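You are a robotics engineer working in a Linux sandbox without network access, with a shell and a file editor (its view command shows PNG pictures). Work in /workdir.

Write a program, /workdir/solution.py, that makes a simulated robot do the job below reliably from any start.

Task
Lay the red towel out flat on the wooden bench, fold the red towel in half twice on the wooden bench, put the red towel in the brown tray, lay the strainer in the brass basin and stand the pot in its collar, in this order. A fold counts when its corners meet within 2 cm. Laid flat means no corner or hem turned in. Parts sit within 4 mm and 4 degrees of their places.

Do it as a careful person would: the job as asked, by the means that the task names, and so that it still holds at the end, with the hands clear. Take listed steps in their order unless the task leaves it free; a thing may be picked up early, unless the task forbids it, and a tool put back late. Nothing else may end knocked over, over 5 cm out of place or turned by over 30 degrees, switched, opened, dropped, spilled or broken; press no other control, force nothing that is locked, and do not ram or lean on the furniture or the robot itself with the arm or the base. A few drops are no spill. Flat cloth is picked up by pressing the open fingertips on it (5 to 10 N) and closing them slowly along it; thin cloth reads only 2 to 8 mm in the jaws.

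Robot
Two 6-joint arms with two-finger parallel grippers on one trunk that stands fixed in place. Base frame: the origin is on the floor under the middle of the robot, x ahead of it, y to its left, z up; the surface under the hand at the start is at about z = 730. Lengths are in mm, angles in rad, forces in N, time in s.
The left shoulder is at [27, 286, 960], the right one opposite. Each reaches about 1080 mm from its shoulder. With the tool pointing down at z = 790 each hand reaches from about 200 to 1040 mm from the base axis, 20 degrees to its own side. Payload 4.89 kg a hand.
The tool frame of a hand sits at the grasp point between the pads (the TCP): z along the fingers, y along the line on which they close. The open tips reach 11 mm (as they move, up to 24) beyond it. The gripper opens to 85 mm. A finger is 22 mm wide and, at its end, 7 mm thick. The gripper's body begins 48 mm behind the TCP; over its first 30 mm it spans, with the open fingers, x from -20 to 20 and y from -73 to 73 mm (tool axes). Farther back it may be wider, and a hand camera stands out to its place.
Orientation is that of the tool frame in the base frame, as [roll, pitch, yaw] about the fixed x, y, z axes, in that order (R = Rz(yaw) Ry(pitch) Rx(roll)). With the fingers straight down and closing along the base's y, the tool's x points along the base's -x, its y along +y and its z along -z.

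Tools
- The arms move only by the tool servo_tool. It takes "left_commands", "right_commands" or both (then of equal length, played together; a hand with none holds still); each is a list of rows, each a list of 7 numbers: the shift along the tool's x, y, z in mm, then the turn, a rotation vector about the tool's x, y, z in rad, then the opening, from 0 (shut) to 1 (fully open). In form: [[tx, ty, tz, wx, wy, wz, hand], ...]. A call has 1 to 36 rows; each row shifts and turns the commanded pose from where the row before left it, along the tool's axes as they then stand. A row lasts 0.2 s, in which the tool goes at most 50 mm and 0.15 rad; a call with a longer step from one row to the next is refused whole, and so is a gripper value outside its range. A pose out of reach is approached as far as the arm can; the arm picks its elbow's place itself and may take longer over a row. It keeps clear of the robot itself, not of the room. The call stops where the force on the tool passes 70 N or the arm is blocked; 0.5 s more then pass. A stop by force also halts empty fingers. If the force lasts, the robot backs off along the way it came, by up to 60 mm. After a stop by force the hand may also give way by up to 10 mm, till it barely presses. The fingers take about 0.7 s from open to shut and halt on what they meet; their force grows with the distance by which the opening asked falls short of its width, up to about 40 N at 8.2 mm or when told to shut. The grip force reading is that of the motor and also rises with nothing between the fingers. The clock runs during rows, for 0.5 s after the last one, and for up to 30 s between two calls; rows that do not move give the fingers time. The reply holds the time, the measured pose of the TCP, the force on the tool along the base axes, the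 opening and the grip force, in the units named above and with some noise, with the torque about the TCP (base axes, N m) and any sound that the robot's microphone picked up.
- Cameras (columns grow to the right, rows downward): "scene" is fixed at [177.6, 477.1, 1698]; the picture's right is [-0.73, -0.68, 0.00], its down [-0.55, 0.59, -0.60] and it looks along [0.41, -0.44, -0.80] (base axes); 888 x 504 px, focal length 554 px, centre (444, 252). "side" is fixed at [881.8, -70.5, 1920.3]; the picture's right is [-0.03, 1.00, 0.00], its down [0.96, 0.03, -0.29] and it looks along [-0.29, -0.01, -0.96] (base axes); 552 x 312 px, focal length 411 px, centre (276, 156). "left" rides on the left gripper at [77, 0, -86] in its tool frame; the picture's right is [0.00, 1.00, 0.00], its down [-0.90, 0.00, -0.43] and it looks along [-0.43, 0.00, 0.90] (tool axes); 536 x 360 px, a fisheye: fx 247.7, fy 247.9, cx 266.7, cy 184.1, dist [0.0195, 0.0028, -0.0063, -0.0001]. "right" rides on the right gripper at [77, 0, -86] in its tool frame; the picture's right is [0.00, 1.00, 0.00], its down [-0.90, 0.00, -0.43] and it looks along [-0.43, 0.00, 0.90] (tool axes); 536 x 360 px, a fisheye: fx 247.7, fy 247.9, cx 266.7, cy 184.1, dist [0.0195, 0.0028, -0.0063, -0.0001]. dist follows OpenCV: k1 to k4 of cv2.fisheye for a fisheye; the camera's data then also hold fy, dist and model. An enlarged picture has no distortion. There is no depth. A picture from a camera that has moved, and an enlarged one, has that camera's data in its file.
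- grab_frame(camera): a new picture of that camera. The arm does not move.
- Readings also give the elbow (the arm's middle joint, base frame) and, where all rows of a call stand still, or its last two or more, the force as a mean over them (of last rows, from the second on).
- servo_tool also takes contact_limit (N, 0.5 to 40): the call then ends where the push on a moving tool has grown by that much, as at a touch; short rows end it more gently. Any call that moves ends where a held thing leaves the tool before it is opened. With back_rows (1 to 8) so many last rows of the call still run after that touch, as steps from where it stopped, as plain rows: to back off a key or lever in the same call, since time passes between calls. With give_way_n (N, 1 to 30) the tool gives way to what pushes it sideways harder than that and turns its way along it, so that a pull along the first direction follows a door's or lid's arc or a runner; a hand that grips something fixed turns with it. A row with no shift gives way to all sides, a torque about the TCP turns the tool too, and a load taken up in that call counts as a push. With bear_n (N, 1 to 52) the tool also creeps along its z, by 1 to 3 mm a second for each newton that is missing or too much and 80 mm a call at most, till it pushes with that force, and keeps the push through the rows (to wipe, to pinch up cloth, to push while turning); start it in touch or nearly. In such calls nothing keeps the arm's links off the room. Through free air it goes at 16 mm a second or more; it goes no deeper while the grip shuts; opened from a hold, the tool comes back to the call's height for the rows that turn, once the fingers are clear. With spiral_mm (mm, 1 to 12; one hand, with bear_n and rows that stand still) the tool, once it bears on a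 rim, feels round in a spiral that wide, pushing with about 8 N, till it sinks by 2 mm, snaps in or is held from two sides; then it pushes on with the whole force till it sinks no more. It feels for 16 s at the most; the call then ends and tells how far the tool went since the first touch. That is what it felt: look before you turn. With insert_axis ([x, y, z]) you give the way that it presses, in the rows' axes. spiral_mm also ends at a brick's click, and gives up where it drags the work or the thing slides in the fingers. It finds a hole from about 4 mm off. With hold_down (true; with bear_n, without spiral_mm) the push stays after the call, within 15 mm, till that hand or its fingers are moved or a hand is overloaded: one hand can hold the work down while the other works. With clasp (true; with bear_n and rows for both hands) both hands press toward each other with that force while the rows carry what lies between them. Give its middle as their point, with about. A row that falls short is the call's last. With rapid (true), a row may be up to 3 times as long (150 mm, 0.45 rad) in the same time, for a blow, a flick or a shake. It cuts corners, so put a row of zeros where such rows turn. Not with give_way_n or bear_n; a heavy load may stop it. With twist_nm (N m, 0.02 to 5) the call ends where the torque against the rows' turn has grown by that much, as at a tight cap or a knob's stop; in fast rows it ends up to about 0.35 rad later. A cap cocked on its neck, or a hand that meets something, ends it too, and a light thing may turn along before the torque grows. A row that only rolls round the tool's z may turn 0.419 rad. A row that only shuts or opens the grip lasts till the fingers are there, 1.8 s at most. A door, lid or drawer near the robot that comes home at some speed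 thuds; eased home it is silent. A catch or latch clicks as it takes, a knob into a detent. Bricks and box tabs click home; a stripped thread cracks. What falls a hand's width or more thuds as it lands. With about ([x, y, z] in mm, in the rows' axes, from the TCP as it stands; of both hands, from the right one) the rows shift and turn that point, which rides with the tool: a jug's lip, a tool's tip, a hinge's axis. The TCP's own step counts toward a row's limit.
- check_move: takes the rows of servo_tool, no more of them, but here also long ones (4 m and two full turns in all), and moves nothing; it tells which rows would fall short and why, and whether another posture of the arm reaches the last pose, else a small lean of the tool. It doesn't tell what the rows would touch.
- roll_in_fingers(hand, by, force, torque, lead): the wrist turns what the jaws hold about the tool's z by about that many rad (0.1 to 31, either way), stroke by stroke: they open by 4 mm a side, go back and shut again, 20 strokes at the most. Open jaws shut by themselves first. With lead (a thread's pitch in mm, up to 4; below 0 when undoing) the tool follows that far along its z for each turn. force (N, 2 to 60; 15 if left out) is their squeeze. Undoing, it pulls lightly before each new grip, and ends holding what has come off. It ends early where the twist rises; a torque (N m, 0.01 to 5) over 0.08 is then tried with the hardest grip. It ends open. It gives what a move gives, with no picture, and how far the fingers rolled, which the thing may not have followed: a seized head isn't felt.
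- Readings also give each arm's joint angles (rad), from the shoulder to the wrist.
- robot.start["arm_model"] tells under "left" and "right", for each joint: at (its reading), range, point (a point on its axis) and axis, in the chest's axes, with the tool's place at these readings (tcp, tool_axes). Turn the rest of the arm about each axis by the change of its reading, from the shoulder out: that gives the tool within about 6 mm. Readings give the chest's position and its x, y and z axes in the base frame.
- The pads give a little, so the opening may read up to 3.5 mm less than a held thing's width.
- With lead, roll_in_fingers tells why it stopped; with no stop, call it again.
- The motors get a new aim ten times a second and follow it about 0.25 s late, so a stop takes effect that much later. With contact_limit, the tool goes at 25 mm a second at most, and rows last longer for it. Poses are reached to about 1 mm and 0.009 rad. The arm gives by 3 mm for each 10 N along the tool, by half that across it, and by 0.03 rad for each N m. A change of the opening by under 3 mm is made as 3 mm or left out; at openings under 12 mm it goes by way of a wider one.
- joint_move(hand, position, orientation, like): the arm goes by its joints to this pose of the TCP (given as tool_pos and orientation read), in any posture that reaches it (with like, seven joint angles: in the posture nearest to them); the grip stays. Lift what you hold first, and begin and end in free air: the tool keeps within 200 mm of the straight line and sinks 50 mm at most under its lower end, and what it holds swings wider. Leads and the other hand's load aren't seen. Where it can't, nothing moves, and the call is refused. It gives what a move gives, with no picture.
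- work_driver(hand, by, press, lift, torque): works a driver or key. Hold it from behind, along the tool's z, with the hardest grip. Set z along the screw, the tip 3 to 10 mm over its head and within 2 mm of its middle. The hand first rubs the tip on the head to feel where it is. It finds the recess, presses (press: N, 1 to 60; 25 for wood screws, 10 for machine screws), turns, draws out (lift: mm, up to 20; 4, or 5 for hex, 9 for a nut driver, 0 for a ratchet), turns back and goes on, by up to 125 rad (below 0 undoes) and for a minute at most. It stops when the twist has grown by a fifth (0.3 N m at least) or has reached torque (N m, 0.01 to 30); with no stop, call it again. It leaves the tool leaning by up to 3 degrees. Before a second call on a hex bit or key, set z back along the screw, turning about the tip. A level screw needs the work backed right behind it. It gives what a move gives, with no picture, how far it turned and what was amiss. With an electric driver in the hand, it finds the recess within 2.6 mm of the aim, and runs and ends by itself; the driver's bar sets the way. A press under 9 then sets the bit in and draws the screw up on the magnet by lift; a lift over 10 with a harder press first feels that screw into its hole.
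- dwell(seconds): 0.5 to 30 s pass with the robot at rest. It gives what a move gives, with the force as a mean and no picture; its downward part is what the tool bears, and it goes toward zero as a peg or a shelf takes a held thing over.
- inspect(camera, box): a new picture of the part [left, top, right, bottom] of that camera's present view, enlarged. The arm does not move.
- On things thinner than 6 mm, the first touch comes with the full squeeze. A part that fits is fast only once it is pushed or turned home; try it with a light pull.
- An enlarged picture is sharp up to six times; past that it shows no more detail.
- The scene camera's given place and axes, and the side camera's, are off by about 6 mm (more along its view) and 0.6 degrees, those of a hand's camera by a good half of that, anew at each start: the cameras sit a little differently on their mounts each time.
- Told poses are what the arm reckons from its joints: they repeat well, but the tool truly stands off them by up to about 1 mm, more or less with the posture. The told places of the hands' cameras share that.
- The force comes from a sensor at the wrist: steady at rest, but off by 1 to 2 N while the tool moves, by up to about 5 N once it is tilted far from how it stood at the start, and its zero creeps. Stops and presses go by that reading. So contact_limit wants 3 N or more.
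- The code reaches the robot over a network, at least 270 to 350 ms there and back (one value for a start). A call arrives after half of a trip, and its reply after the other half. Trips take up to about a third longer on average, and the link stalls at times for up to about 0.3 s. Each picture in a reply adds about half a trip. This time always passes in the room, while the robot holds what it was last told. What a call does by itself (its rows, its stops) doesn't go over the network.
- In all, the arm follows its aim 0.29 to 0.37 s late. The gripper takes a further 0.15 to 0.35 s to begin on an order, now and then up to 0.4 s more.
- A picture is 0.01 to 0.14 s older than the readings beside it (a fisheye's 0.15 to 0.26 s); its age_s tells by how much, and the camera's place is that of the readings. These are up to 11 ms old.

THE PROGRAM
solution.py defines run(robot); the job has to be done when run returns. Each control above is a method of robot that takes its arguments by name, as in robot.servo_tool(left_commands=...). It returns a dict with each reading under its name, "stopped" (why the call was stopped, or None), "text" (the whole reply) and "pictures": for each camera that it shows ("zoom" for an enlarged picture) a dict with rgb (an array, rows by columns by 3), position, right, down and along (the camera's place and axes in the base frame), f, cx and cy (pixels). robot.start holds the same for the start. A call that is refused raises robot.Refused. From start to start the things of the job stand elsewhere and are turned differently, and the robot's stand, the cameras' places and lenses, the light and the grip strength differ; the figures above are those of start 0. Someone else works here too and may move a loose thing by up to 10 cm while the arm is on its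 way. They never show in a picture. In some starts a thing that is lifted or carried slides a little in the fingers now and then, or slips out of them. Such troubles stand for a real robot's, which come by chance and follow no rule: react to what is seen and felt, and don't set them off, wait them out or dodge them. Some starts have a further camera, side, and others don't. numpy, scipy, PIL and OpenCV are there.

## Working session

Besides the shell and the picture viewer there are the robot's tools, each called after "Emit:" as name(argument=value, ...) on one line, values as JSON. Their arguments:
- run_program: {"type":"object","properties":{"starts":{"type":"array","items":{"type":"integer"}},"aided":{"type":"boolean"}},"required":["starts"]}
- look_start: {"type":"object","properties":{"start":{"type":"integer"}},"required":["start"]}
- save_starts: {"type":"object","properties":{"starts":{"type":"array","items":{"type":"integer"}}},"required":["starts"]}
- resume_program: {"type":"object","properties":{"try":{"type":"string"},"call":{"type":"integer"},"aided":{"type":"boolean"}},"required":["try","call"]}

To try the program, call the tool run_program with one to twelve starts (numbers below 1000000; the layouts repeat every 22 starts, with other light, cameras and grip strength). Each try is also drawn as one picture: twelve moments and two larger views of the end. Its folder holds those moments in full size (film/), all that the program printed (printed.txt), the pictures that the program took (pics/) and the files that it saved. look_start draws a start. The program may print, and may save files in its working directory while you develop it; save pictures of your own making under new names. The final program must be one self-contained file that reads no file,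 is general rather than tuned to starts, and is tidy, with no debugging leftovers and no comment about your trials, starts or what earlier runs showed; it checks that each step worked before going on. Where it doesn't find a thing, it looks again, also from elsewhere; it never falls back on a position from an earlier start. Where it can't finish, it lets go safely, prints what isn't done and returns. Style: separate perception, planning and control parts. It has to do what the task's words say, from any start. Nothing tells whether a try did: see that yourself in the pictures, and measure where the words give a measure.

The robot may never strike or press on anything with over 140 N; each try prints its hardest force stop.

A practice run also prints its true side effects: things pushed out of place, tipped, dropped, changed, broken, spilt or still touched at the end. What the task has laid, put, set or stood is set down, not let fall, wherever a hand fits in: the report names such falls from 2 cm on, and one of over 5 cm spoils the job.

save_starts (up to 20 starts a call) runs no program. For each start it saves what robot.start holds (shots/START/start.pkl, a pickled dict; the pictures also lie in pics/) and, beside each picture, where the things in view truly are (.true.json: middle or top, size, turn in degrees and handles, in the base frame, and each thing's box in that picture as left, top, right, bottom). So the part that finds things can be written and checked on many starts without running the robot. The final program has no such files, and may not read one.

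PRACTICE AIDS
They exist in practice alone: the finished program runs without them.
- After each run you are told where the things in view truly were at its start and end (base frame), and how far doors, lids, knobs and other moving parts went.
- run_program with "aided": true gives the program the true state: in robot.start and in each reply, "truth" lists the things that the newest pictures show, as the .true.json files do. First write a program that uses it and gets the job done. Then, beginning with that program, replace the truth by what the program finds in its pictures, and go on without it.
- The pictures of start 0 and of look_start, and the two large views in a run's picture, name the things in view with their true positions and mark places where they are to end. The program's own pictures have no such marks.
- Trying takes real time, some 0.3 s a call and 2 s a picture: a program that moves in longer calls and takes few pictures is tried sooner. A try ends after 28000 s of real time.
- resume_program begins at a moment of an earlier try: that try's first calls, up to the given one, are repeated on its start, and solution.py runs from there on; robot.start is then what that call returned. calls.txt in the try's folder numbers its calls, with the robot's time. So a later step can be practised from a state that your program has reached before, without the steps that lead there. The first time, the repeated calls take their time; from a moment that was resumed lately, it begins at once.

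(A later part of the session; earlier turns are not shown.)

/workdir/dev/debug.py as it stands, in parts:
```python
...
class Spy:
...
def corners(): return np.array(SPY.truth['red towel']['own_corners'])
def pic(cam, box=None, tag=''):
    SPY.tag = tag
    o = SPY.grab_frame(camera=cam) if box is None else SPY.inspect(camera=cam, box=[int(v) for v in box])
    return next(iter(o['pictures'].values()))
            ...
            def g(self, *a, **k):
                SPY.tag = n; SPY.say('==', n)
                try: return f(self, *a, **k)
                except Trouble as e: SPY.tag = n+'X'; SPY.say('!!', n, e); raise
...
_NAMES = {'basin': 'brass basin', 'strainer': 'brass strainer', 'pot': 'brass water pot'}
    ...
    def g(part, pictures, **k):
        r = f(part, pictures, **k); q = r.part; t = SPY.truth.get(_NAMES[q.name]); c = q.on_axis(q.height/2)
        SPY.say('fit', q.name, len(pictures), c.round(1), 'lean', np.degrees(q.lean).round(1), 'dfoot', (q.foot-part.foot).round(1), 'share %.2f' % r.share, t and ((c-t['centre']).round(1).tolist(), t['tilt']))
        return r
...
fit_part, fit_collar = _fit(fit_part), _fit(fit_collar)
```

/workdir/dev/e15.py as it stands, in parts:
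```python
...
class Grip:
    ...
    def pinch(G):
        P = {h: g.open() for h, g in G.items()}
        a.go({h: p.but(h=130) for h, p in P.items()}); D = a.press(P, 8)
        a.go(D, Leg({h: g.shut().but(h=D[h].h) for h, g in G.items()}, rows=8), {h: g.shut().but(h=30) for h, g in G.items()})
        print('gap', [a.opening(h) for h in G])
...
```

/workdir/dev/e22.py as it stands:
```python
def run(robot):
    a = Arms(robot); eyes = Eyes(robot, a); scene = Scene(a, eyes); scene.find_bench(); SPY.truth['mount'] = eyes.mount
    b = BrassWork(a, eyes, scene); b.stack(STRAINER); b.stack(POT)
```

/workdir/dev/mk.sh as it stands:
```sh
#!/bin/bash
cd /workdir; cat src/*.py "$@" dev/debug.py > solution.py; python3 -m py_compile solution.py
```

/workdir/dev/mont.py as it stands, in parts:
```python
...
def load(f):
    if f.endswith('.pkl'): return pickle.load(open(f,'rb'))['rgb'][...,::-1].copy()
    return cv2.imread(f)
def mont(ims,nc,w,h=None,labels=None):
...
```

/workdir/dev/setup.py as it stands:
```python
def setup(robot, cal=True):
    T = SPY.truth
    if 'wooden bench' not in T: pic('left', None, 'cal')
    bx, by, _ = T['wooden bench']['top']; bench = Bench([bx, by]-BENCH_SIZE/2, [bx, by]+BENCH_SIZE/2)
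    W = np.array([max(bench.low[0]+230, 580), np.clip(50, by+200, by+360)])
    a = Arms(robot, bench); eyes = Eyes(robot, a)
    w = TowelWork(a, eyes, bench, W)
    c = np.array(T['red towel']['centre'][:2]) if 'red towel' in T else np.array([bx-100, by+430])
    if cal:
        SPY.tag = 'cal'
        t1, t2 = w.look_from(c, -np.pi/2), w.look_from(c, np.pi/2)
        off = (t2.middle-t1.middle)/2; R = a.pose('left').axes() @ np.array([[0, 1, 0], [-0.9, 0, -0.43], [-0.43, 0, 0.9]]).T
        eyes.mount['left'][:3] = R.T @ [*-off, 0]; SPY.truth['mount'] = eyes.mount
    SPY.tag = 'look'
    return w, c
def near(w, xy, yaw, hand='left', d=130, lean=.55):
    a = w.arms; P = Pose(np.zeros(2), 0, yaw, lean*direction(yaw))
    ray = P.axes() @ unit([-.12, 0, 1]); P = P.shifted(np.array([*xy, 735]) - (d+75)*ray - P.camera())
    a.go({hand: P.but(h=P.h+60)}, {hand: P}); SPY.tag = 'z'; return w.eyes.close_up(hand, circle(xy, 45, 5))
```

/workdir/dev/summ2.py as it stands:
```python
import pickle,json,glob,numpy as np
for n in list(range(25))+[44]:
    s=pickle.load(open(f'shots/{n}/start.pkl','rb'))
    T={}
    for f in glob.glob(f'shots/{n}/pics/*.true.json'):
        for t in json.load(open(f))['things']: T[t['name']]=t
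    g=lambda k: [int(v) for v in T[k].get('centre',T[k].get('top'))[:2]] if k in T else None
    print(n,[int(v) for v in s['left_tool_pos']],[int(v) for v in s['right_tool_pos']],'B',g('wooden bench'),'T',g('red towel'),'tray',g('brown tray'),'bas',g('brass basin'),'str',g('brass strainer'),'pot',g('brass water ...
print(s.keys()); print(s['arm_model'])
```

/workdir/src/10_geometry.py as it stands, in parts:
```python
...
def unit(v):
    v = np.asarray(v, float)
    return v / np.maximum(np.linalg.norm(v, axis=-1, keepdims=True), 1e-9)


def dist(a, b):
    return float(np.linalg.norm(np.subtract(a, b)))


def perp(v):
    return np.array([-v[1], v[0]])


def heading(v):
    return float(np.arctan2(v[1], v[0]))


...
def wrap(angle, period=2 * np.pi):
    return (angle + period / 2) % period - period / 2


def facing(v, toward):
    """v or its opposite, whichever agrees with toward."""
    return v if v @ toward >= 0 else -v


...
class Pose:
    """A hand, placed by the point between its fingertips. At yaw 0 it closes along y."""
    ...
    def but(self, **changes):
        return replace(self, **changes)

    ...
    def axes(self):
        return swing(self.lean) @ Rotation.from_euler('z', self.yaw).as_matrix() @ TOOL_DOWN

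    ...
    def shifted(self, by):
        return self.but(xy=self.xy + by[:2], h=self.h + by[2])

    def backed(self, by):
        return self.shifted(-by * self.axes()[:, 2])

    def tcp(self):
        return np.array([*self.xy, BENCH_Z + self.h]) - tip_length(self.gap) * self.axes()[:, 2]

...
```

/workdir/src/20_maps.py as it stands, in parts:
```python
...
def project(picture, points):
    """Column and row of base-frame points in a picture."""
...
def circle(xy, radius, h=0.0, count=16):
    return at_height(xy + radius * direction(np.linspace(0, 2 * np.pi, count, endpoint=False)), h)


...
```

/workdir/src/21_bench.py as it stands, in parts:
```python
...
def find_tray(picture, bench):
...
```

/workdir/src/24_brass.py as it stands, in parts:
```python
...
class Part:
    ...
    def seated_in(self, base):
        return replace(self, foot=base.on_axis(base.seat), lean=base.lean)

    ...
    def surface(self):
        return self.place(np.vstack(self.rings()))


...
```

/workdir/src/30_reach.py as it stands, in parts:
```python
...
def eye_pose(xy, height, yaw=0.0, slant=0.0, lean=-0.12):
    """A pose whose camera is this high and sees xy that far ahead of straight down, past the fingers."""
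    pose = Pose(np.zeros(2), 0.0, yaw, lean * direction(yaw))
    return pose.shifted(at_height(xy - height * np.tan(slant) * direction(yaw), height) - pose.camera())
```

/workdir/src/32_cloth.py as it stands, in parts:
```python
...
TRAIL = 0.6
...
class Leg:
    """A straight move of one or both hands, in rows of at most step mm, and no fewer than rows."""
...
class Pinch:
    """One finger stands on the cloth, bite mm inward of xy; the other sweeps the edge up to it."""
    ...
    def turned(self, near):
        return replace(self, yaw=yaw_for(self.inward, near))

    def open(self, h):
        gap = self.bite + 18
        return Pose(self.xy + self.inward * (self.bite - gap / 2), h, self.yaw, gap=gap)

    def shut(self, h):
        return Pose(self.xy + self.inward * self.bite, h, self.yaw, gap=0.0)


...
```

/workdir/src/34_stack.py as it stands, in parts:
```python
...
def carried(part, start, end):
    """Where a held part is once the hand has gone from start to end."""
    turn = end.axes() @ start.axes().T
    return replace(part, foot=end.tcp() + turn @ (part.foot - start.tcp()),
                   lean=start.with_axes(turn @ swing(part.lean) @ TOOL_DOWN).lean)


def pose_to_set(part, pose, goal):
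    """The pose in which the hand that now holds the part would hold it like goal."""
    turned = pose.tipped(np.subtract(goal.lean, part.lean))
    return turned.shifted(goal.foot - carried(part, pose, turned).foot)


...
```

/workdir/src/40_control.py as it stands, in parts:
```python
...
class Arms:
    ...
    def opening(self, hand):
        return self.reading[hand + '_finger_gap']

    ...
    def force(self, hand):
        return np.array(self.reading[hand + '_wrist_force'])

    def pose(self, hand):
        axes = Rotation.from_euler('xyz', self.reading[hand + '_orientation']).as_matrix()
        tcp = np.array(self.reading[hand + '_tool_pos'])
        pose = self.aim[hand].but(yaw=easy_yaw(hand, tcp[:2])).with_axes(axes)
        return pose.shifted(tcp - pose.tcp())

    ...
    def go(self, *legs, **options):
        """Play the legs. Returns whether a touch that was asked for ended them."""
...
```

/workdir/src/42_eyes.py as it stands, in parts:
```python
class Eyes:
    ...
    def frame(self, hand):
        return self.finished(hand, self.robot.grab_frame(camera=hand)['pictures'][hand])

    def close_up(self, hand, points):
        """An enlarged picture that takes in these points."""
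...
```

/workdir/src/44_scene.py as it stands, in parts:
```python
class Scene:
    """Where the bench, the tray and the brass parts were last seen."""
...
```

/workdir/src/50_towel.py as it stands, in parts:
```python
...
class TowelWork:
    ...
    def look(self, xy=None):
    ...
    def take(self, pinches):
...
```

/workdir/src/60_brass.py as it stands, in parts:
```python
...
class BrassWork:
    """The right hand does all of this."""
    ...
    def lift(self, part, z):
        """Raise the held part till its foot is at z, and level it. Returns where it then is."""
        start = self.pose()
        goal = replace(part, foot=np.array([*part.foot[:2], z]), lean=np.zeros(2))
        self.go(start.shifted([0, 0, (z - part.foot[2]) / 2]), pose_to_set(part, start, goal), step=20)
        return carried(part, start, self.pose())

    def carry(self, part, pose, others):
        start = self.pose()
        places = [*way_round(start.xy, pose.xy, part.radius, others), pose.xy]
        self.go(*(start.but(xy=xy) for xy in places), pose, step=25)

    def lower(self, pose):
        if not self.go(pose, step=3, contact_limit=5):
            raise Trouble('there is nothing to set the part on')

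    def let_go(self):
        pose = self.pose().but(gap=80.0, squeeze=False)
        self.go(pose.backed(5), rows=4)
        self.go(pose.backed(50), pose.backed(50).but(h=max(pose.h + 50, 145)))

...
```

```bash
cd /workdir && cat > dev/e23.py <<'EOF'
MODE = 'open_short'
def stow_path(pinch, depth, middle, way):
    """way: the direction from the held side to the far side, as it shall lie."""
    start = pinch.shut(8)
    yaw = pinch.yaw + wrap(heading(way) - heading(pinch.inward))
    drop = depth - pinch.bite
    far = middle + way * depth / 2
    def at(back, h, lean=0.0): return {'right': Pose(far - back * way, h + 5, yaw, lean * way, 0.0)}
    return [Leg({'right': start.but(xy=start.xy + 0.25 * drop * pinch.inward, h=0.6 * drop)}, step=15),
            Leg({'right': start.but(xy=start.xy + 0.7 * drop * pinch.inward, h=drop + 70)}, step=15),
            Leg(at(0, drop + 70), step=25)], [Leg(at(0, drop + 70), rows=3), Leg(at(-5, drop + 10), step=15), Leg(at(40, drop - 12), step=10),
            Leg(at(drop - 15, 28, TRAIL), step=12), Leg(at(drop + 3, 15, TRAIL), step=8)]
def run(robot):
    w, c = setup(robot, False); a = w.arms
    t = w.look()
    scene = Scene(a, w.eyes); scene.bench = w.bench
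    a.go({'left': w.parked['left']}); scene.find_tray(); tray = scene.tray
    C = t.corners(); loose = corners()[:, :2].mean(0); print('before', corners().tolist())
    i, j = min(np.ndindex(2, 2), key=lambda e: dist(C[e], loose))
    mid = C.mean((0, 1))
    ends = {'open_long': (C[i, 0], C[i, 1]), 'spine': (C[1-i, 0], C[1-i, 1]), 'open_short': (C[0, j], C[1, j]), 'closed_short': (C[0, 1-j], C[1, 1-j])}[MODE]
    xy = np.mean(ends, 0); pinch = Pinch(xy, unit(mid - xy), 36).turned(0.0)
    way = facing(tray.axes()[int('short' in MODE)], pinch.inward)
    w.take({'right': pinch}); print('gap', a.opening('right'))
    l1, l2 = stow_path(pinch, 2 * dist(mid, xy), tray.xy, way)
    a.go(*l1)
    def sc(p, r=170):
        px = project(SPY.start['pictures']['scene'], np.array(p)); k = r * 554 / dist(p, SPY.start['pictures']['scene']['position'])
        pic('scene', [max(0, px[0]-k), max(0, px[1]-k), min(887, px[0]+k), min(503, px[1]+k)], 'sc')
    sc(a.pose('right').tcp() - [0, 0, 100])
    a.go(*l2); w.let_go(['right'])
    a.go({'right': eye_pose(tray.xy, 400)}); w.eyes.close_up('right', circle(tray.xy, 190)); print('after', corners().tolist(), SPY.truth['red towel'])
    sc([*tray.xy, 740])
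EOF
dev/mk.sh dev/setup.py dev/e23.py
```

```text
(no output)
```

Emit:
resume_program(try="024_start0", call=94, aided=true)

```text
start 0: the program ran to its end; ended at 348 s after 18 calls; force stops 0; side effects: none; picture: runs/034_start0/film.png
truly, at the start (base frame, mm): red towel middle [654.0, 333.0, 752.0], its own corners [[706.0, 233.0, 731.0], [629.0, 354.0, 731.0], [566.0, 313.0, 731.0], [742.0, 354.0, 731.0]], 20% lying open; wooden bench top [728.0, -120.0, 730.0], turned 90.0 degrees; towel tray top [451.0, -402.0, 735.0], turned -88.0 degrees; brass basin middle [680.0, -301.0, 755.0], turned -90.0 degrees; brass strainer middle [707.0, -528.0, 744.0], turned 36.0 degrees; brass water pot middle [827.0, -356.0, 783.0], turned 158.0 degrees; brown tray middle [451.0, -402.0, 741.0], turned -88.0 degrees; camera rig leaflet middle [467.0, -1044.0, 1213.0], turned -90.0 degrees
truly, at the end (base frame, mm): red towel middle [440.0, -371.0, 750.0], its own corners [[328.0, -396.0, 763.0], [457.0, -444.0, 736.0], [455.0, -457.0, 736.0], [518.0, -479.0, 747.0]], 27% lying open; wooden bench top [728.0, -120.0, 730.0], turned 90.0 degrees; towel tray top [451.0, -402.0, 735.0], turned -88.0 degrees; brass basin middle [680.0, -301.0, 755.0], turned -90.0 degrees; brass strainer middle [707.0, -528.0, 744.0], turned 36.0 degrees; brass water pot middle [827.0, -356.0, 783.0], turned 158.0 degrees; brown tray middle [451.0, -402.0, 741.0], turned -88.0 degrees; reed mat middle [728.0, -385.0, 732.0], turned -90.0 degrees
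before [[720.0, -135.0, 731.0], [712.0, -139.0, 736.0], [730.0, -135.0, 731.0], [712.0, -137.0, 751.0]]
gap 3.1
after [[328.0, -396.0, 763.0], [457.0, -444.0, 736.0], [455.0, -457.0, 736.0], [518.0, -479.0, 747.0]] {'name': 'red towel', 'centre': [440.0, -371.0, 750.0], 'corners': [[364.0, -458.0, 749.0], [518.0, -479.0, 747.0], [531.0, -281.0, 743.0], [407.0, -269.0, 775.0]], 'top_z': 799.0, 'own_corners': [[328.0, -396.0, 763.0], [457.0, -444.0, 736.0], [455.0, -457.0, 736.0], [518.0, -479.0, 747.0]], 'lies_open': 0.27}
```

```bash
cd /workdir && cat dev/mont.py; cat > dev/raw.py <<'EOF'
import sys,pickle,cv2,os
sys.path.insert(0,'/workdir/dev')
from mont import mont
fs=sys.argv[3:]
cv2.imwrite('/workdir/dev/m.png',mont([pickle.load(open(f,'rb'))['rgb'][...,::-1].copy() for f in fs],int(sys.argv[1]),int(sys.argv[2]),labels=[f.split('/')[-2][:3]+f.split('/')[-2][9:]+' '+os.path.basename(f)[1:-4] for f in fs]))
EOF
ls runs/034_start0; cut -c1-200 runs/034_start0/log.txt; python3 dev/raw.py 4 380 runs/034_start0/p*look.pkl runs/034_start0/p*sc.pkl
```

```text
import sys,cv2,numpy as np,pickle,os
def load(f):
    if f.endswith('.pkl'): return pickle.load(open(f,'rb'))['rgb'][...,::-1].copy()
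    return cv2.imread(f)
def mont(ims,nc,w,h=None,labels=None):
    h=h or int(w*ims[0].shape[0]/ims[0].shape[1]); out=[]
    for k,i in enumerate(ims):
        if i.ndim==2: i=cv2.cvtColor(i,cv2.COLOR_GRAY2BGR)
        s=min(w/i.shape[1],h/i.shape[0]); j=cv2.resize(i,(int(i.shape[1]*s),int(i.shape[0]*s)),interpolation=cv2.INTER_AREA if s<1 else cv2.INTER_CUBIC)
        c=np.zeros((h,w,3),np.uint8); c[:j.shape[0],:j.shape[1]]=j
        if labels: cv2.putText(c,labels[k],(3,14),0,.45,(0,0,0),3); cv2.putText(c,labels[k],(3,14),0,.45,(255,255,0),1)
        out.append(c)
    while len(out)%nc: out.append(out[0]*0)
    return np.vstack([np.hstack(out[i:i+nc]) for i in range(0,len(out),nc)])
if __name__=='__main__':
    nc=int(sys.argv[1]); wh=[int(v) for v in sys.argv[2].split('x')]; fs=sys.argv[3:]
    cv2.imwrite('/workdir/dev/m.png',mont([load(f) for f in fs],nc,*wh,**({'h':None} if len(wh)==1 else {}),labels=[os.path.basename(f)[:-4] for f in fs]))
calls.txt
film
film.png
log.txt
p001_look.pkl
p002_find_tray.pkl
p003_sc.pkl
p004_sc.pkl
p005_sc.pkl
pics
printed.txt
solution.py
  [6] t=309.4 l [646.4, 80.6, 405.7] F[0.0, -1.3, -0.7] g85.1 r [519.7, -390.7, 260.7] F[0.6, 0.1, 0.1] g85.1 
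pic 1 look [[720, -135, 731], [712, -139, 736], [730, -135, 731], [712, -137, 751]] 0.26 755.0
  [11] t=313.8 l [520.3, 549.4, 258.2] F[-0.1, 0.1, -0.6] g85.1 
== find_tray
  [13] t=315.2 r [524.0, -378.9, 305.0] F[0.3, -0.1, -0.7] g85.1 
pic 2 find_tray [[720, -135, 731], [712, -139, 736], [730, -135, 731], [712, -137, 751]] 0.26 755.0
  [19] t=320.3 l [519.8, 548.9, 260.3] F[0.0, 0.2, -0.9] g85.1 r [647.4, -133.3, 129.7] F[0.1, -0.1, -0.1] g54.0 
  [23] t=322.5 r [648.4, -132.1, 23.5] F[-1.0, 0.3, 5.5] g54.3 
  [40] t=325.5 r [649.2, -106.9, 29.3] F[1.0, -0.1, 1.0] g3.1 
  [78] t=333.2 r [446.0, -277.1, 273.5] F[0.3, 0.0, -0.5] g3.1 
pic 3 sc [[351, -314, 830], [461, -331, 967], [460, -331, 971], [459, -246, 979]] 0.12 1008.0
  [117] t=341.3 r [457.6, -470.2, 40.1] F[0.3, 0.0, 0.0] g3.1 
  [130] t=344.5 r [459.3, -509.4, 97.6] F[0.2, -0.8, -0.7] g23.5 
  [132] t=346.6 r [518.0, -383.8, 305.3] F[-0.1, 0.2, -0.1] g85.1 
pic 4 sc [[328, -396, 763], [457, -444, 736], [455, -457, 736], [518, -479, 747]] 0.27 799.0
pic 5 sc [[328, -396, 763], [457, -444, 736], [455, -457, 736], [518, -479, 747]] 0.27 799.0
```

View /workdir/dev/m.png

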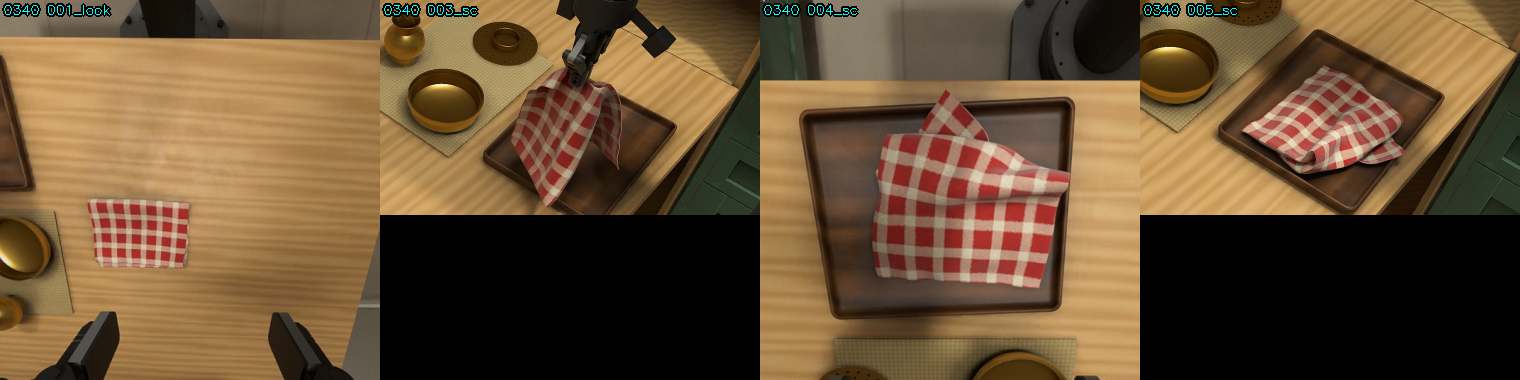

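```bash
cd /workdir && sed -i "s/^MODE = .*/MODE = 'spine'/" dev/e23.py && dev/mk.sh dev/setup.py dev/e23.py
```

```text
(no output)
```

Emit:
resume_program(try="024_start0", call=94, aided=true)

```text
start 0: the program ran to its end; ended at 347 s after 18 calls; force stops 0; side effects: none; picture: runs/035_start0/film.png
truly, at the start (base frame, mm): red towel middle [654.0, 333.0, 752.0], its own corners [[706.0, 233.0, 731.0], [629.0, 354.0, 731.0], [566.0, 313.0, 731.0], [742.0, 354.0, 731.0]], 20% lying open; wooden bench top [728.0, -120.0, 730.0], turned 90.0 degrees; towel tray top [451.0, -402.0, 735.0], turned -88.0 degrees; brass basin middle [680.0, -301.0, 755.0], turned -90.0 degrees; brass strainer middle [707.0, -528.0, 744.0], turned 36.0 degrees; brass water pot middle [827.0, -356.0, 783.0], turned 158.0 degrees; brown tray middle [451.0, -402.0, 741.0], turned -88.0 degrees; camera rig leaflet middle [467.0, -1044.0, 1213.0], turned -90.0 degrees
truly, at the end (base frame, mm): red towel middle [457.0, -391.0, 743.0], its own corners [[525.0, -482.0, 736.0], [511.0, -493.0, 742.0], [526.0, -490.0, 737.0], [513.0, -484.0, 757.0]], 24% lying open; wooden bench top [728.0, -120.0, 730.0], turned 90.0 degrees; towel tray top [451.0, -402.0, 735.0], turned -88.0 degrees; brass basin middle [680.0, -301.0, 755.0], turned -90.0 degrees; brass strainer middle [707.0, -528.0, 744.0], turned 36.0 degrees; brass water pot middle [827.0, -356.0, 783.0], turned 158.0 degrees; brown tray middle [451.0, -402.0, 741.0], turned -88.0 degrees; reed mat middle [728.0, -385.0, 732.0], turned -90.0 degrees
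before [[720.0, -135.0, 731.0], [712.0, -139.0, 736.0], [730.0, -135.0, 731.0], [712.0, -137.0, 751.0]]
gap 3.6
after [[525.0, -482.0, 736.0], [511.0, -493.0, 742.0], [526.0, -490.0, 737.0], [513.0, -484.0, 757.0]] {'name': 'red towel', 'centre': [457.0, -391.0, 743.0], 'corners': [[380.0, -292.0, 741.0], [392.0, -490.0, 750.0], [526.0, -490.0, 737.0], [521.0, -285.0, 740.0]], 'top_z': 763.0, 'own_corners': [[525.0, -482.0, 736.0], [511.0, -493.0, 742.0], [526.0, -490.0, 737.0], [513.0, -484.0, 757.0]], 'lies_open': 0.24}
```

```bash
cd /workdir && python3 dev/raw.py 3 420 runs/035_start0/p*sc.pkl
```

```text
(no output)
```

View /workdir/dev/m.png

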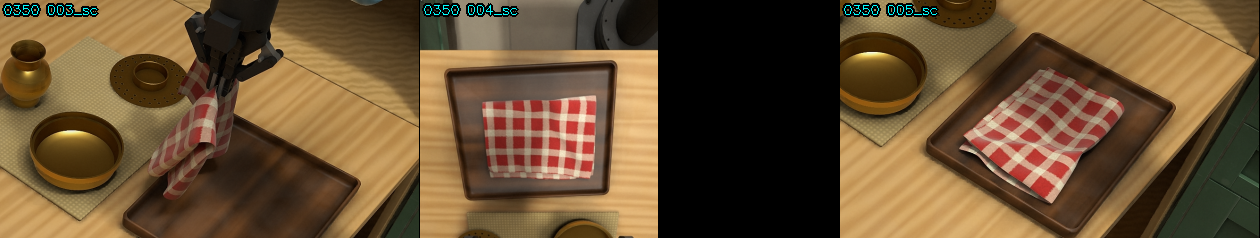

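```bash
cd /workdir && cat dev/e20.py dev/e21.py; for d in runs/02[5-9]*; do echo $d; cut -c1-260 $d/printed.txt | head -14; done
```

```text
def run(robot):
    w, c = setup(robot, False); a = w.arms; t = w.look(); K = corners()
    def st(tag): pic('left', [137, 80, 397, 300], tag); print(tag, corners().astype(int).tolist(), a.force('left')[2], SPY.truth['red towel']['top_z'])
    st('0')
    for off, by, h in (([16, 30], [0, 12], 1.5), ([16, 30], [0, -12], 0), ([16, 30], [-10, 0], 1.5), ([40, 60], [0, 12], -1)):
        P = Pose(corners()[0, :2]+off, 50, 0, gap=0)
        a.go({'left': P}, {'left': P.but(h=14)}, Leg({'left': P.but(h=h)}, step=5), Leg({'left': P.but(h=h, xy=P.xy+by)}, step=3)); f = a.force('left')
        a.go({'left': P.but(xy=P.xy+by)}); print(f); st('n')
    w.look()
def run(robot):
    w, c = setup(robot, False); a, eyes, T, bench = w.arms, w.eyes, SPY.truth, w.bench
    a.go({'left': eye_pose(np.array([430, 330]), 480, lean=-.3)}); SPY.tag = 'bench'; eyes.frame('left')
    for x in (140, 380):
        a.go({'right': eye_pose(bench.low+[x, 350], 400)}); SPY.tag = 'over'; eyes.frame('right')
    for n, yaws in (('brass basin', (1.0, -.6, -2.2)), ('brass strainer', (-1.6, 0)), ('brass water pot', (0, -1.6))):
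        C = np.array(T[n]['centre']); h = C[2]-730
        for y in yaws:
            try:
                a.go({'right': eye_pose(C[:2], 200, y, .8, .35).shifted(np.array([0, 0, h]))}); SPY.tag = n[6:9]
                eyes.close_up('right', np.vstack([circle(C[:2], 85, h+d) for d in (-40, 40)]))
            except Trouble as e: print('T', n, y, e)
        a.go({'right': Pose(C[:2], 140, -.3)}, {'right': Pose(C[:2], T[n]['foot_top_z'][1]-730+35, -.3)}); SPY.tag = n[6:9]+'near'; eyes.frame('right')
        a.go({'right': Pose(C[:2], 140, -.3)})
runs/025_start5
Flap(xy=array([414.38383424, 245.32195969]), outward=array([-0.84307184,  0.53780096]), depth=13.68987668576191)
runs/026_start5
[402.46892192 250.43594728]
sq [425. 240. 754.] [691. 274. 732.]
sq [424. 240. 754.] [691. 274. 732.]
sq [424. 241. 754.] [690. 275. 732.]
sq [423. 241. 754.] [690. 275. 732.]
runs/027_start5
a [400. 259. 731.] [693. 272. 732.] 48.4 [ 0.7 -1.2  4.9]
b [397. 260. 730.] [693. 273. 732.] 56.4 [ 1.5 -0.1  8.9]
c [397. 260. 730.] [693. 273. 732.] 56.4 [ 1.5 -0.1  8.9]
up [424. 240. 754.] [693. 273. 732.] 55.6 [-0.7  0.5  0.4]
later [424. 240. 754.] [693. 273. 732.] 55.6 [-0.7  0.5  0.4]
runs/028_start5
arch [405. 254. 730.] 41.2 5.4 740.0
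up [411. 250. 748.] 40.4 -0.2 748.0
arch [410. 246. 730.] 32.8 4.7 744.0
up [408. 248. 746.] 35.2 -0.2 746.0
arch [419. 241. 731.] 22.4 1.9 753.0
up [406. 248. 742.] 22.4 0.0 742.0
runs/029_start2
0 [[426, -167, 742], [418, -150, 737], [713, -143, 731], [709, -147, 747]] 0.7 747.0
[-0.5 -1.9  6.1]
n [[427, -165, 741], [418, -149, 737], [712, -143, 731], [709, -147, 747]] 0.8 747.0
[-0.5  2.1  7.8]
n [[428, -176, 741], [420, -160, 737], [714, -143, 731], [711, -147, 747]] 0.1 747.0
[1.4 0.6 3.6]
n [[419, -176, 741], [411, -159, 736], [708, -148, 731], [704, -151, 747]] -0.1 747.0
[-0.2 -3.1  6.3]
n [[418, -166, 740], [410, -149, 736], [706, -148, 731], [702, -152, 747]] 0.4 747.0
```

```bash
cd /workdir && python3 dev/summ2.py | head -22 | cut -c1-220; grep -n -B3 -A3 '!!' runs/024_start4/log.txt | cut -c1-330 | tail -12
```

```text
0 [581, 152, 1004] [378, -630, 1019] B [728, -120] T [654, 333] tray [451, -402] bas [680, -301] str [707, -528] pot [827, -356] [0, 0, 0]
1 [546, 123, 984] [517, -431, 1087] B [728, -270] T [614, 176] tray [455, -458] bas [698, -500] str [824, -709] pot [838, -556] [0, 0, 0]
2 [607, 106, 1036] [321, -707, 1010] B [678, -270] T [581, 140] tray [416, -580] bas [656, -464] str [655, -636] pot [812, -636] [0, 0, 0]
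3 [555, 77, 1066] [341, -701, 1014] B [678, -270] T [548, 148] tray [410, -521] bas [643, -453] str [672, -623] pot [804, -517] [0, 0, 0]
4 [506, 313, 1089] [686, -211, 1012] B [828, -20] T [759, 406] tray [549, -268] bas [783, -236] str [791, -408] pot [932, -419] [0, 0, 0]
5 [585, 176, 1055] [649, -371, 1038] B [628, -170] T [515, 289] tray [355, -435] bas [586, -349] str [646, -577] pot [743, -405] [0, 0, 0]
6 [551, 100, 1006] [368, -703, 1028] B [678, -270] T [550, 152] tray [420, -506] bas [657, -364] str [648, -606] pot [810, -588] [0, 0, 0]
7 [472, -35, 1002] [479, -543, 1020] B [628, -370] T [537, 93] tray [343, -623] bas [590, -547] str [601, -719] pot [723, -694] [0, 0, 0]
8 [589, 121, 1065] [570, -498, 1009] B [678, -270] T [627, 179] tray [401, -517] bas [622, -408] str [714, -660] pot [821, -514] [0, 0, 9]
9 [643, 70, 990] [339, -694, 1033] B [728, -270] T [589, 153] tray [451, -518] bas [705, -394] str [690, -613] pot [826, -633] [0, 0, 0]
10 [523, 199, 1073] [511, -353, 1072] B [678, -170] T [560, 224] tray [404, -455] bas [641, -263] str [698, -571] pot [798, -407] [5, 0, 0]
11 [557, 48, 1050] [340, -741, 1001] B [678, -320] T [530, 144] tray [418, -618] bas [637, -505] str [643, -744] pot [758, -595] [0, 0, 0]
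12 [559, 36, 1020] [331, -728, 985] B [728, -320] T [595, 97] tray [456, -517] bas [679, -539] str [680, -711] pot [834, -720] [0, 0, 0]
13 [560, -18, 1005] [416, -858, 989] B [678, -320] T [591, 122] tray [399, -509] bas [655, -453] str [634, -756] pot [774, -618] [0, 4, 0]
14 [473, -39, 1008] [318, -734, 986] B [628, -320] T [494, 95] tray [362, -573] bas [592, -478] str [586, -686] pot [744, -608] [0, 0, 0]
15 [557, 55, 1023] [642, -479, 1052] B [678, -270] T [558, 185] tray [399, -504] bas [629, -437] str [658, -650] pot [813, -542] [0, 0, 13]
16 [649, 132, 1001] [635, -390, 1091] B [678, -170] T [547, 225] tray [419, -445] bas [645, -373] str [640, -529] pot [827, -474] [0, 0, 13]
17 [557, 60, 1027] [555, -477, 1075] B [728, -270] T [575, 161] tray [453, -531] bas [701, -401] str [707, -705] pot [872, -617] [0, 4, 11]
18 [560, 0, 1078] [536, -592, 1004] B [628, -270] T [496, 198] tray [374, -524] bas [606, -479] str [604, -651] pot [742, -665] [0, 0, 0]
19 [560, 30, 1076] [162, -778, 1003] B [678, -370] T [622, 61] tray [391, -663] bas [657, -512] str [628, -723] pot [787, -681] [0, 0, 0]
20 [645, 37, 1013] [611, -520, 1066] B [628, -320] T [521, 123] tray [371, -543] bas [591, -486] str [617, -677] pot [779, -635] [0, 0, 13]
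21 [550, 105, 1055] [351, -681, 984] B [728, -220] T [590, 205] tray [448, -450] bas [704, -419] str [717, -655] pot [860, -576] [0, 0, 0]
66-  [623] t=236.4 l [767.0, 368.1, 29.9] F[-0.3, -0.8, -1.3] g2.4 r [501.7, 369.1, 29.7] F[-0.2, -0.6, 1.0] g1.7 
67-  [629] t=239.1 l [786.2, 386.0, 67.7] F[-0.4, -0.8, -1.7] g24.0 r [482.8, 379.2, 61.2] F[-0.6, -0.7, -0.6] g23.5 left hand out of reach, approached as far as the arm can: row 5 (row 5: the arm would meet the other arm; short by 23.0 mm and 0.0 rad) | right hand out of reach, approached as far as the arm can: row 5 (row 5: th
68-   joints [-0.236, 1.019, 0.0, 0.901, 1.386, 1.281, -1.124] [1.082, 1.353, 0.0, 0.37, 1.731, 2.149, 0.387]
69:!! fold a pose was out of reach
70-Traceback (most recent call last):
71-  File "solution.py", line 945, in run
72-    try: _run(SPY)
```

```bash
cd /workdir && for d in runs/033_*; do echo $d; grep -A6 '== set_into' $d/log.txt | grep -E '^fit' | cut -c1-150; done; grep -E '^fit pot|==|!!|t=' runs/033_start108/log.txt | sed -n '/fit pot 2/,$p' | head -24 | cut -c1-220
```

```text
runs/033_start100
fit strainer 1 [ 680.1 -711.4  800.8] lean [ 0.1 -0.4] dfoot [ 0.8 -0.2  0. ] share 1.00 ([0.1, 0.6, -0.2], 1)
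fit pot 1 [ 834.9 -721.   861. ] lean [-1.   0.7] dfoot [ 0.  -0.3 -1.6] share 0.95 ([0.9, -1.0, -2.0], 1)
runs/033_start101
fit strainer 1 [ 633.2 -757.1  806.2] lean [-0.8 -0.2] dfoot [-0.9 -0.8  2.4] share 0.91 ([-0.8, -1.1, 2.2], 0)
fit pot 1 [ 773.5 -618.6  865.4] lean [0.6 0.7] dfoot [0.7 0.5 1.1] share 0.95 ([-0.5, -0.6, 2.4], 0)
fit pot 1 [ 773.5 -619.2  865. ] lean [1.1 0.1] dfoot [ 1.4 -0.5  1. ] share 0.95 ([-0.5, -1.2, 3.0], 0)
runs/033_start102
fit strainer 1 [ 586.7 -687.4  803.1] lean [-0.4 -0.2] dfoot [ 0.2 -1.   1. ] share 1.00 ([1.7, -1.4, 0.1], 1)
fit pot 1 [ 746.  -609.5  863.4] lean [ 3.1 -0.1] dfoot [ 3.  -0.7  0.8] share 1.00 ([1.0, -0.5, 1.4], 0)
runs/033_start103
fit strainer 1 [ 657.8 -652.2  802. ] lean [-0.5  0. ] dfoot [-1.  -0.9  0.9] share 1.00 ([-0.2, -1.2, 1.0], 0)
fit pot 1 [ 803.5 -542.6  861.1] lean [-2.6  1.5] dfoot [-1.5  1.  -0.6] share 0.98 ([-0.5, -0.6, 0.1], 1)
runs/033_start104
fit strainer 1 [ 640.4 -529.5  801.5] lean [-1.1  0.4] dfoot [0.3 0.2 0.3] share 1.00 ([0.4, -0.5, -1.5], 0)
fit pot 1 [ 816.  -474.1  861.4] lean [-0.8 -1.3] dfoot [-1.  -0.9  0.4] share 1.00 ([0.0, -0.1, -0.6], 0)
runs/033_start105
fit strainer 1 [ 708.  -704.9  805.8] lean [-1.1 -0.2] dfoot [0.3 0.6 2. ] share 1.00 ([1.0, 0.1, 1.8], 0)
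fit pot 1 [ 865.1 -617.3  863.8] lean [-0.4  0.7] dfoot [ 1.8  0.9 -0.3] share 0.99 ([1.1, 0.7, 1.8], 1)
runs/033_start106
fit strainer 1 [ 603.4 -652.3  801.5] lean [0.6 0. ] dfoot [0.4 0.1 0.2] share 0.87 ([-0.6, -1.3, -0.5], 1)
fit pot 1 [ 740.3 -668.4  861.4] lean [0.3 2.3] dfoot [ 0.4  1.8 -0.3] share 0.94 ([-0.7, -1.4, -0.6], 2)
runs/033_start107
fit strainer 1 [ 628.3 -724.3  800.9] lean [ 0.4 -0.1] dfoot [-0.2 -0.4  0. ] share 1.00 ([0.3, -1.3, -0.1], 1)
fit pot 1 [ 788.  -682.8  862.7] lean [ 0.7 -1.2] dfoot [ 1.6 -1.6 -0.7] share 1.00 ([1.0, -1.8, -1.3], 1)
runs/033_start108
fit strainer 1 [ 618.5 -676.   802.3] lean [-0.7  0.1] dfoot [0.2 0.9 0.6] share 0.98 ([1.5, 0.0, 1.3], 0)
fit pot 1 [ 770.9 -634.6  862.9] lean [ 1.5 -0.5] dfoot [ 2.2  0.1 -0. ] share 0.97 ([1.9, 0.4, 0.9], 1)
fit pot 1 [ 765.5 -640.9  861.8] lean [ 0.7 -0.8] dfoot [ 2.3 -0.8 -0. ] share 0.97 ([1.5, 0.1, 0.8], 1)
runs/033_start54
fit strainer 1 [ 697.3 -571.7  807.4] lean [-0.1 -0.2] dfoot [ 0.2 -0.3  0.3] share 1.00 ([-0.7, -0.7, 0.4], 0)
fit pot 1 [ 797.1 -408.1  863.2] lean [-1.9 -0.2] dfoot [-1.6 -0.1 -0. ] share 1.00 ([-0.9, -1.1, 0.2], 0)
fit pot 2 [ 780.2 -634.7  783.2] lean [-12.3  -0.3] dfoot [-9.5  0.8  2.3] share 0.84 ([1.2, 0.3, 1.2], 13)
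  [80] t=94.5 r [799.6, -634.6, 141.1] F[0.3, 0.4, 0.0] g81.3 
fit pot 3 [ 780.2 -634.6  783.1] lean [-12.2  -0.4] dfoot [ 0.1 -0.  -0.1] share 0.85 ([1.2, 0.4, 1.1], 13)
== grip
  [83] t=98.5 r [787.7, -634.8, 87.7] F[0.5, 0.5, 0.2] g81.3 
  [85] t=101.2 r [789.8, -634.0, 94.7] F[0.3, -0.3, -0.1] g53.2 
== set_into
  [86] t=103.2 r [770.3, -634.7, 175.6] F[0.6, 0.5, -2.6] g53.2 
fit pot 1 [ 770.9 -634.6  862.9] lean [ 1.5 -0.5] dfoot [ 2.2  0.1 -0. ] share 0.97 ([1.9, 0.4, 0.9], 1)
  [90] t=107.0 r [592.6, -485.7, 153.7] F[0.5, 0.5, -2.3] g52.9 
  [93] t=109.1 r [593.1, -486.3, 148.8] F[1.1, 0.2, -1.9] g52.9 stopped in row 4 (right hand): the force on the tool changed by as much as was asked; the commanded pose now lies on the row's line, as far along as the too
  [115] t=126.7 r [590.8, -490.4, 146.7] F[5.0, -0.5, 6.8] g52.4 the right tool went since the first touch: [-2.8, -4.7, -1.8]
!! set_into the pot would not go into the strainer
  [119] t=130.1 r [589.8, -490.2, 167.6] F[0.3, 0.2, -2.9] g52.4 
  [121] t=133.5 r [797.3, -633.6, 131.2] F[0.9, 0.9, -2.7] g52.4 
  [125] t=137.1 r [791.0, -634.4, 98.3] F[0.9, 0.5, -2.4] g52.4 stopped in row 14 (right hand): the force on the tool changed by as much as was asked; the commanded pose now lies on the row's line, as far along as the to
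!! try_to_stack the pot would not go into the strainer
  [127] t=139.7 r [790.3, -633.7, 95.4] F[0.8, 0.6, -0.6] g80.5 
  [128] t=141.3 r [799.5, -634.5, 157.4] F[0.7, 0.6, -0.8] g80.7 
== try_to_stack
== find_parts
  [130] t=144.2 r [667.1, -582.6, 305.6] F[0.8, 0.3, 0.0] g84.8 
  [134] t=150.2 r [651.7, -406.4, 169.6] F[1.0, 0.4, -0.3] g84.8 
  [137] t=154.9 r [499.4, -431.7, 169.5] F[0.8, -0.4, 0.6] g84.8 
```

```bash
cd /workdir && for d in runs/033_*; do echo $d; grep -m1 -A8 '== check_seat' $d/log.txt | grep -E '^fit' | cut -c1-150; done; python3 - <<'EOF'
import pickle,glob
for d in sorted(glob.glob('/workdir/runs/033_*')):
    T=pickle.load(open(sorted(glob.glob(d+'/p*.pkl'))[-1],'rb'))['truth']
    print(d[-8:],[T[n]['centre'] for n in ('brass basin','brass strainer','brass water pot')])
print(T['brass strainer']); print(T['brass water pot'])
EOF
```

```text
runs/033_start100
fit basin 2 [ 678.2 -539.5  754.3] lean [-0.2  0.1] dfoot [ 0.3 -0.1 -0.3] share 0.65 ([0.2, -0.5, -0.7], 0)
fit strainer 2 [ 678.3 -540.3  776.1] lean [-0.2  0.1] dfoot [ 0.  -0.8  0.8] share 0.77 ([0.3, -0.3, 0.1], 0)
runs/033_start101
fit basin 2 [ 654.7 -453.4  756.7] lean [ 0.3 -0.3] dfoot [-0.  -0.5  0.1] share 0.84 ([-0.3, -0.4, 1.7], 0)
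fit strainer 2 [ 655.4 -451.7  778.5] lean [ 0.3 -0.3] dfoot [0.8 1.6 0.8] share 0.70 ([-0.6, 0.3, 2.5], 0)
runs/033_start102
fit basin 2 [ 592.8 -478.3  756.1] lean [-0.3  0.2] dfoot [ 0.  -0.1  0.4] share 0.84 ([0.8, -0.3, 1.1], 0)
fit strainer 2 [ 592.1 -477.6  777.9] lean [-0.3  0.2] dfoot [-0.8  0.8  0.8] share 0.76 ([0.1, -0.6, 1.9], 0)
runs/033_start103
fit basin 2 [ 629.2 -437.9  756.5] lean [-0.1  0.3] dfoot [0.2 0.6 1.3] share 0.84 ([-0.8, -0.9, 1.5], 0)
fit strainer 2 [ 628.4 -437.2  778.3] lean [-0.1  0.3] dfoot [-0.8  0.8  0.8] share 0.69 ([-0.6, 0.8, 2.3], 0)
runs/033_start104
fit basin 2 [ 645.6 -373.3  753.9] lean [-0.3 -0. ] dfoot [-0.  -0.1 -0.1] share 0.94 ([0.6, -0.3, -1.1], 0)
fit strainer 2 [ 644.9 -373.2  775.7] lean [-0.3 -0. ] dfoot [-0.8  0.   0.8] share 0.82 ([-0.1, 0.8, -0.3], 0)
runs/033_start105
fit basin 2 [ 700.8 -401.6  757.2] lean [-0.1 -0.1] dfoot [-0.2  0.1  0.1] share 0.90 ([0.8, 0.4, 2.2], 0)
fit strainer 2 [ 700.  -401.5  779. ] lean [-0.1 -0.1] dfoot [-0.8  0.   0.8] share 0.69 ([-0.0, 0.5, 3.0], 0)
runs/033_start106
fit basin 2 [ 605.3 -480.9  754.8] lean [-0.6 -0.3] dfoot [-0.3 -0.2  0.3] share 0.93 ([-0.7, -1.9, -0.2], 0)
fit strainer 2 [ 605.5 -480.8  775.8] lean [-0.6 -0.3] dfoot [0. 0. 0.] share 0.77 ([-1.5, -1.8, -0.2], 0)
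runs/033_start107
fit basin 2 [ 657.9 -509.3  754.7] lean [-0.4 -0.2] dfoot [0.5 3.7 0.2] share 0.91 ([-0.1, -1.3, -0.3], 0)
fit strainer 2 [ 659.7 -508.5  775.7] lean [-0.4 -0.2] dfoot [1.6 0.8 0. ] share 0.80 ([-0.3, -0.5, -0.3], 0)
runs/033_start108
fit basin 2 [ 592.2 -485.4  756.2] lean [-0.  0.] dfoot [-0.2  0.1  0. ] share 0.91 ([1.2, 0.6, 1.2], 0)
fit strainer 2 [ 592.3 -485.4  778. ] lean [-0.  0.] dfoot [0.  0.  0.8] share 0.75 ([1.3, 0.6, 2.0], 0)
runs/033_start54
fit basin 2 [ 640.2 -263.7  754.6] lean [ 0.2 -5.5] dfoot [-0.4  0.2  0.3] share 0.81 ([-0.8, -0.7, 0.6], 5)
fit strainer 2 [ 639.4 -260.9  776.3] lean [ 0.2 -5.5] dfoot [-0.8  0.8  0.8] share 0.64 ([-1.6, 0.1, 0.3], 5)
start100 [[678.0, -539.0, 755.0], [678.0, -540.0, 776.0], [678.0, -539.0, 818.0]]
start101 [[655.0, -451.0, 755.0], [655.0, -452.0, 776.0], [655.0, -451.0, 818.0]]
start102 [[592.0, -478.0, 755.0], [592.0, -477.0, 776.0], [590.0, -477.0, 818.0]]
start103 [[630.0, -437.0, 755.0], [630.0, -437.0, 776.0], [632.0, -437.0, 818.0]]
start104 [[645.0, -373.0, 755.0], [646.0, -373.0, 776.0], [647.0, -372.0, 818.0]]
start105 [[700.0, -402.0, 755.0], [700.0, -402.0, 776.0], [699.0, -402.0, 818.0]]
start106 [[606.0, -479.0, 755.0], [607.0, -479.0, 776.0], [607.0, -481.0, 818.0]]
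start107 [[658.0, -508.0, 755.0], [659.0, -508.0, 776.0], [658.0, -507.0, 818.0]]
start108 [[585.0, -498.0, 755.0], [584.0, -499.0, 776.0], [900.0, -725.0, 768.0]]
_start54 [[641.0, -263.0, 754.0], [641.0, -261.0, 776.0], [640.0, -257.0, 817.0]]
{'name': 'brass strainer', 'centre': [641.0, -261.0, 776.0], 'size': [130.0, 130.0, 18.0], 'yaw': 106.0, 'tilt': 5, 'foot_top_z': [759.0, 792.0]}
{'name': 'brass water pot', 'centre': [640.0, -257.0, 817.0], 'size': [80.0, 80.0, 96.0], 'yaw': 77.0, 'tilt': 5, 'foot_top_z': [765.0, 869.0]}
```

```bash
cd /workdir && cat > dev/e24.py <<'EOF'
def set_into(self, part, base, others):
    a = self.arms
    clear = base.surface()[:, 2].max() + 4 + part.height - part.grip
    ref = fit_part(part, [self.eyes.frame('right')]).part
    held = self.lift(part, clear)
    fit_part(held, [self.eyes.frame('right')])
    seated = pose_to_set(held, self.pose(), part.seated_in(base)); p0 = self.pose()
    up = base.height - base.seat + 5
    self.carry(part, seated.backed(up), others)
    def W(): return np.r_[a.force('right'), a.reading['right_ft_torque']]
    for off in ((4.5, 0), (-4.5, 0), (0, 4.5), (0, -4.5), (0, 0)):
        o = seated.axes() @ [*off, 0]; g = seated.shifted(o)
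        self.go(g.backed(up), step=5); self.go(self.pose(), rows=3); w0 = W()
        self.lower(g.backed(-7)); w1 = W()
        if off == (0, 0): break
        self.go(self.pose().backed(-1.5), self.pose().backed(-1.5), rows=2); w2 = W()
        d = (carried(held, p0, self.pose()).foot - self.pose().tcp()) / 1000
        F, T = (w2 - w0)[:3], (w2 - w0)[3:]; Tf = T - np.cross(d, F)
        pic('right', [200, 100, 260, 160]); 
        print(part.name, o[:2].round(1), 'dh %.1f' % (self.pose().h - seated.h), 'F', F.round(1), 'T', T.round(2), 'r', (1000 * perp(Tf) / F[2]).round(), 'stop', (w1 - w0).round(2)[2:5], SPY.truth[_NAMES[part.name]]['tilt'])
        self.go(g.backed(up), step=5)
    print('final dh %.1f' % (self.pose().h - seated.h))
    self.let_go()
BrassWork.set_into = set_into
EOF
dev/mk.sh dev/e22.py dev/e24.py
```

```text
(no output)
```

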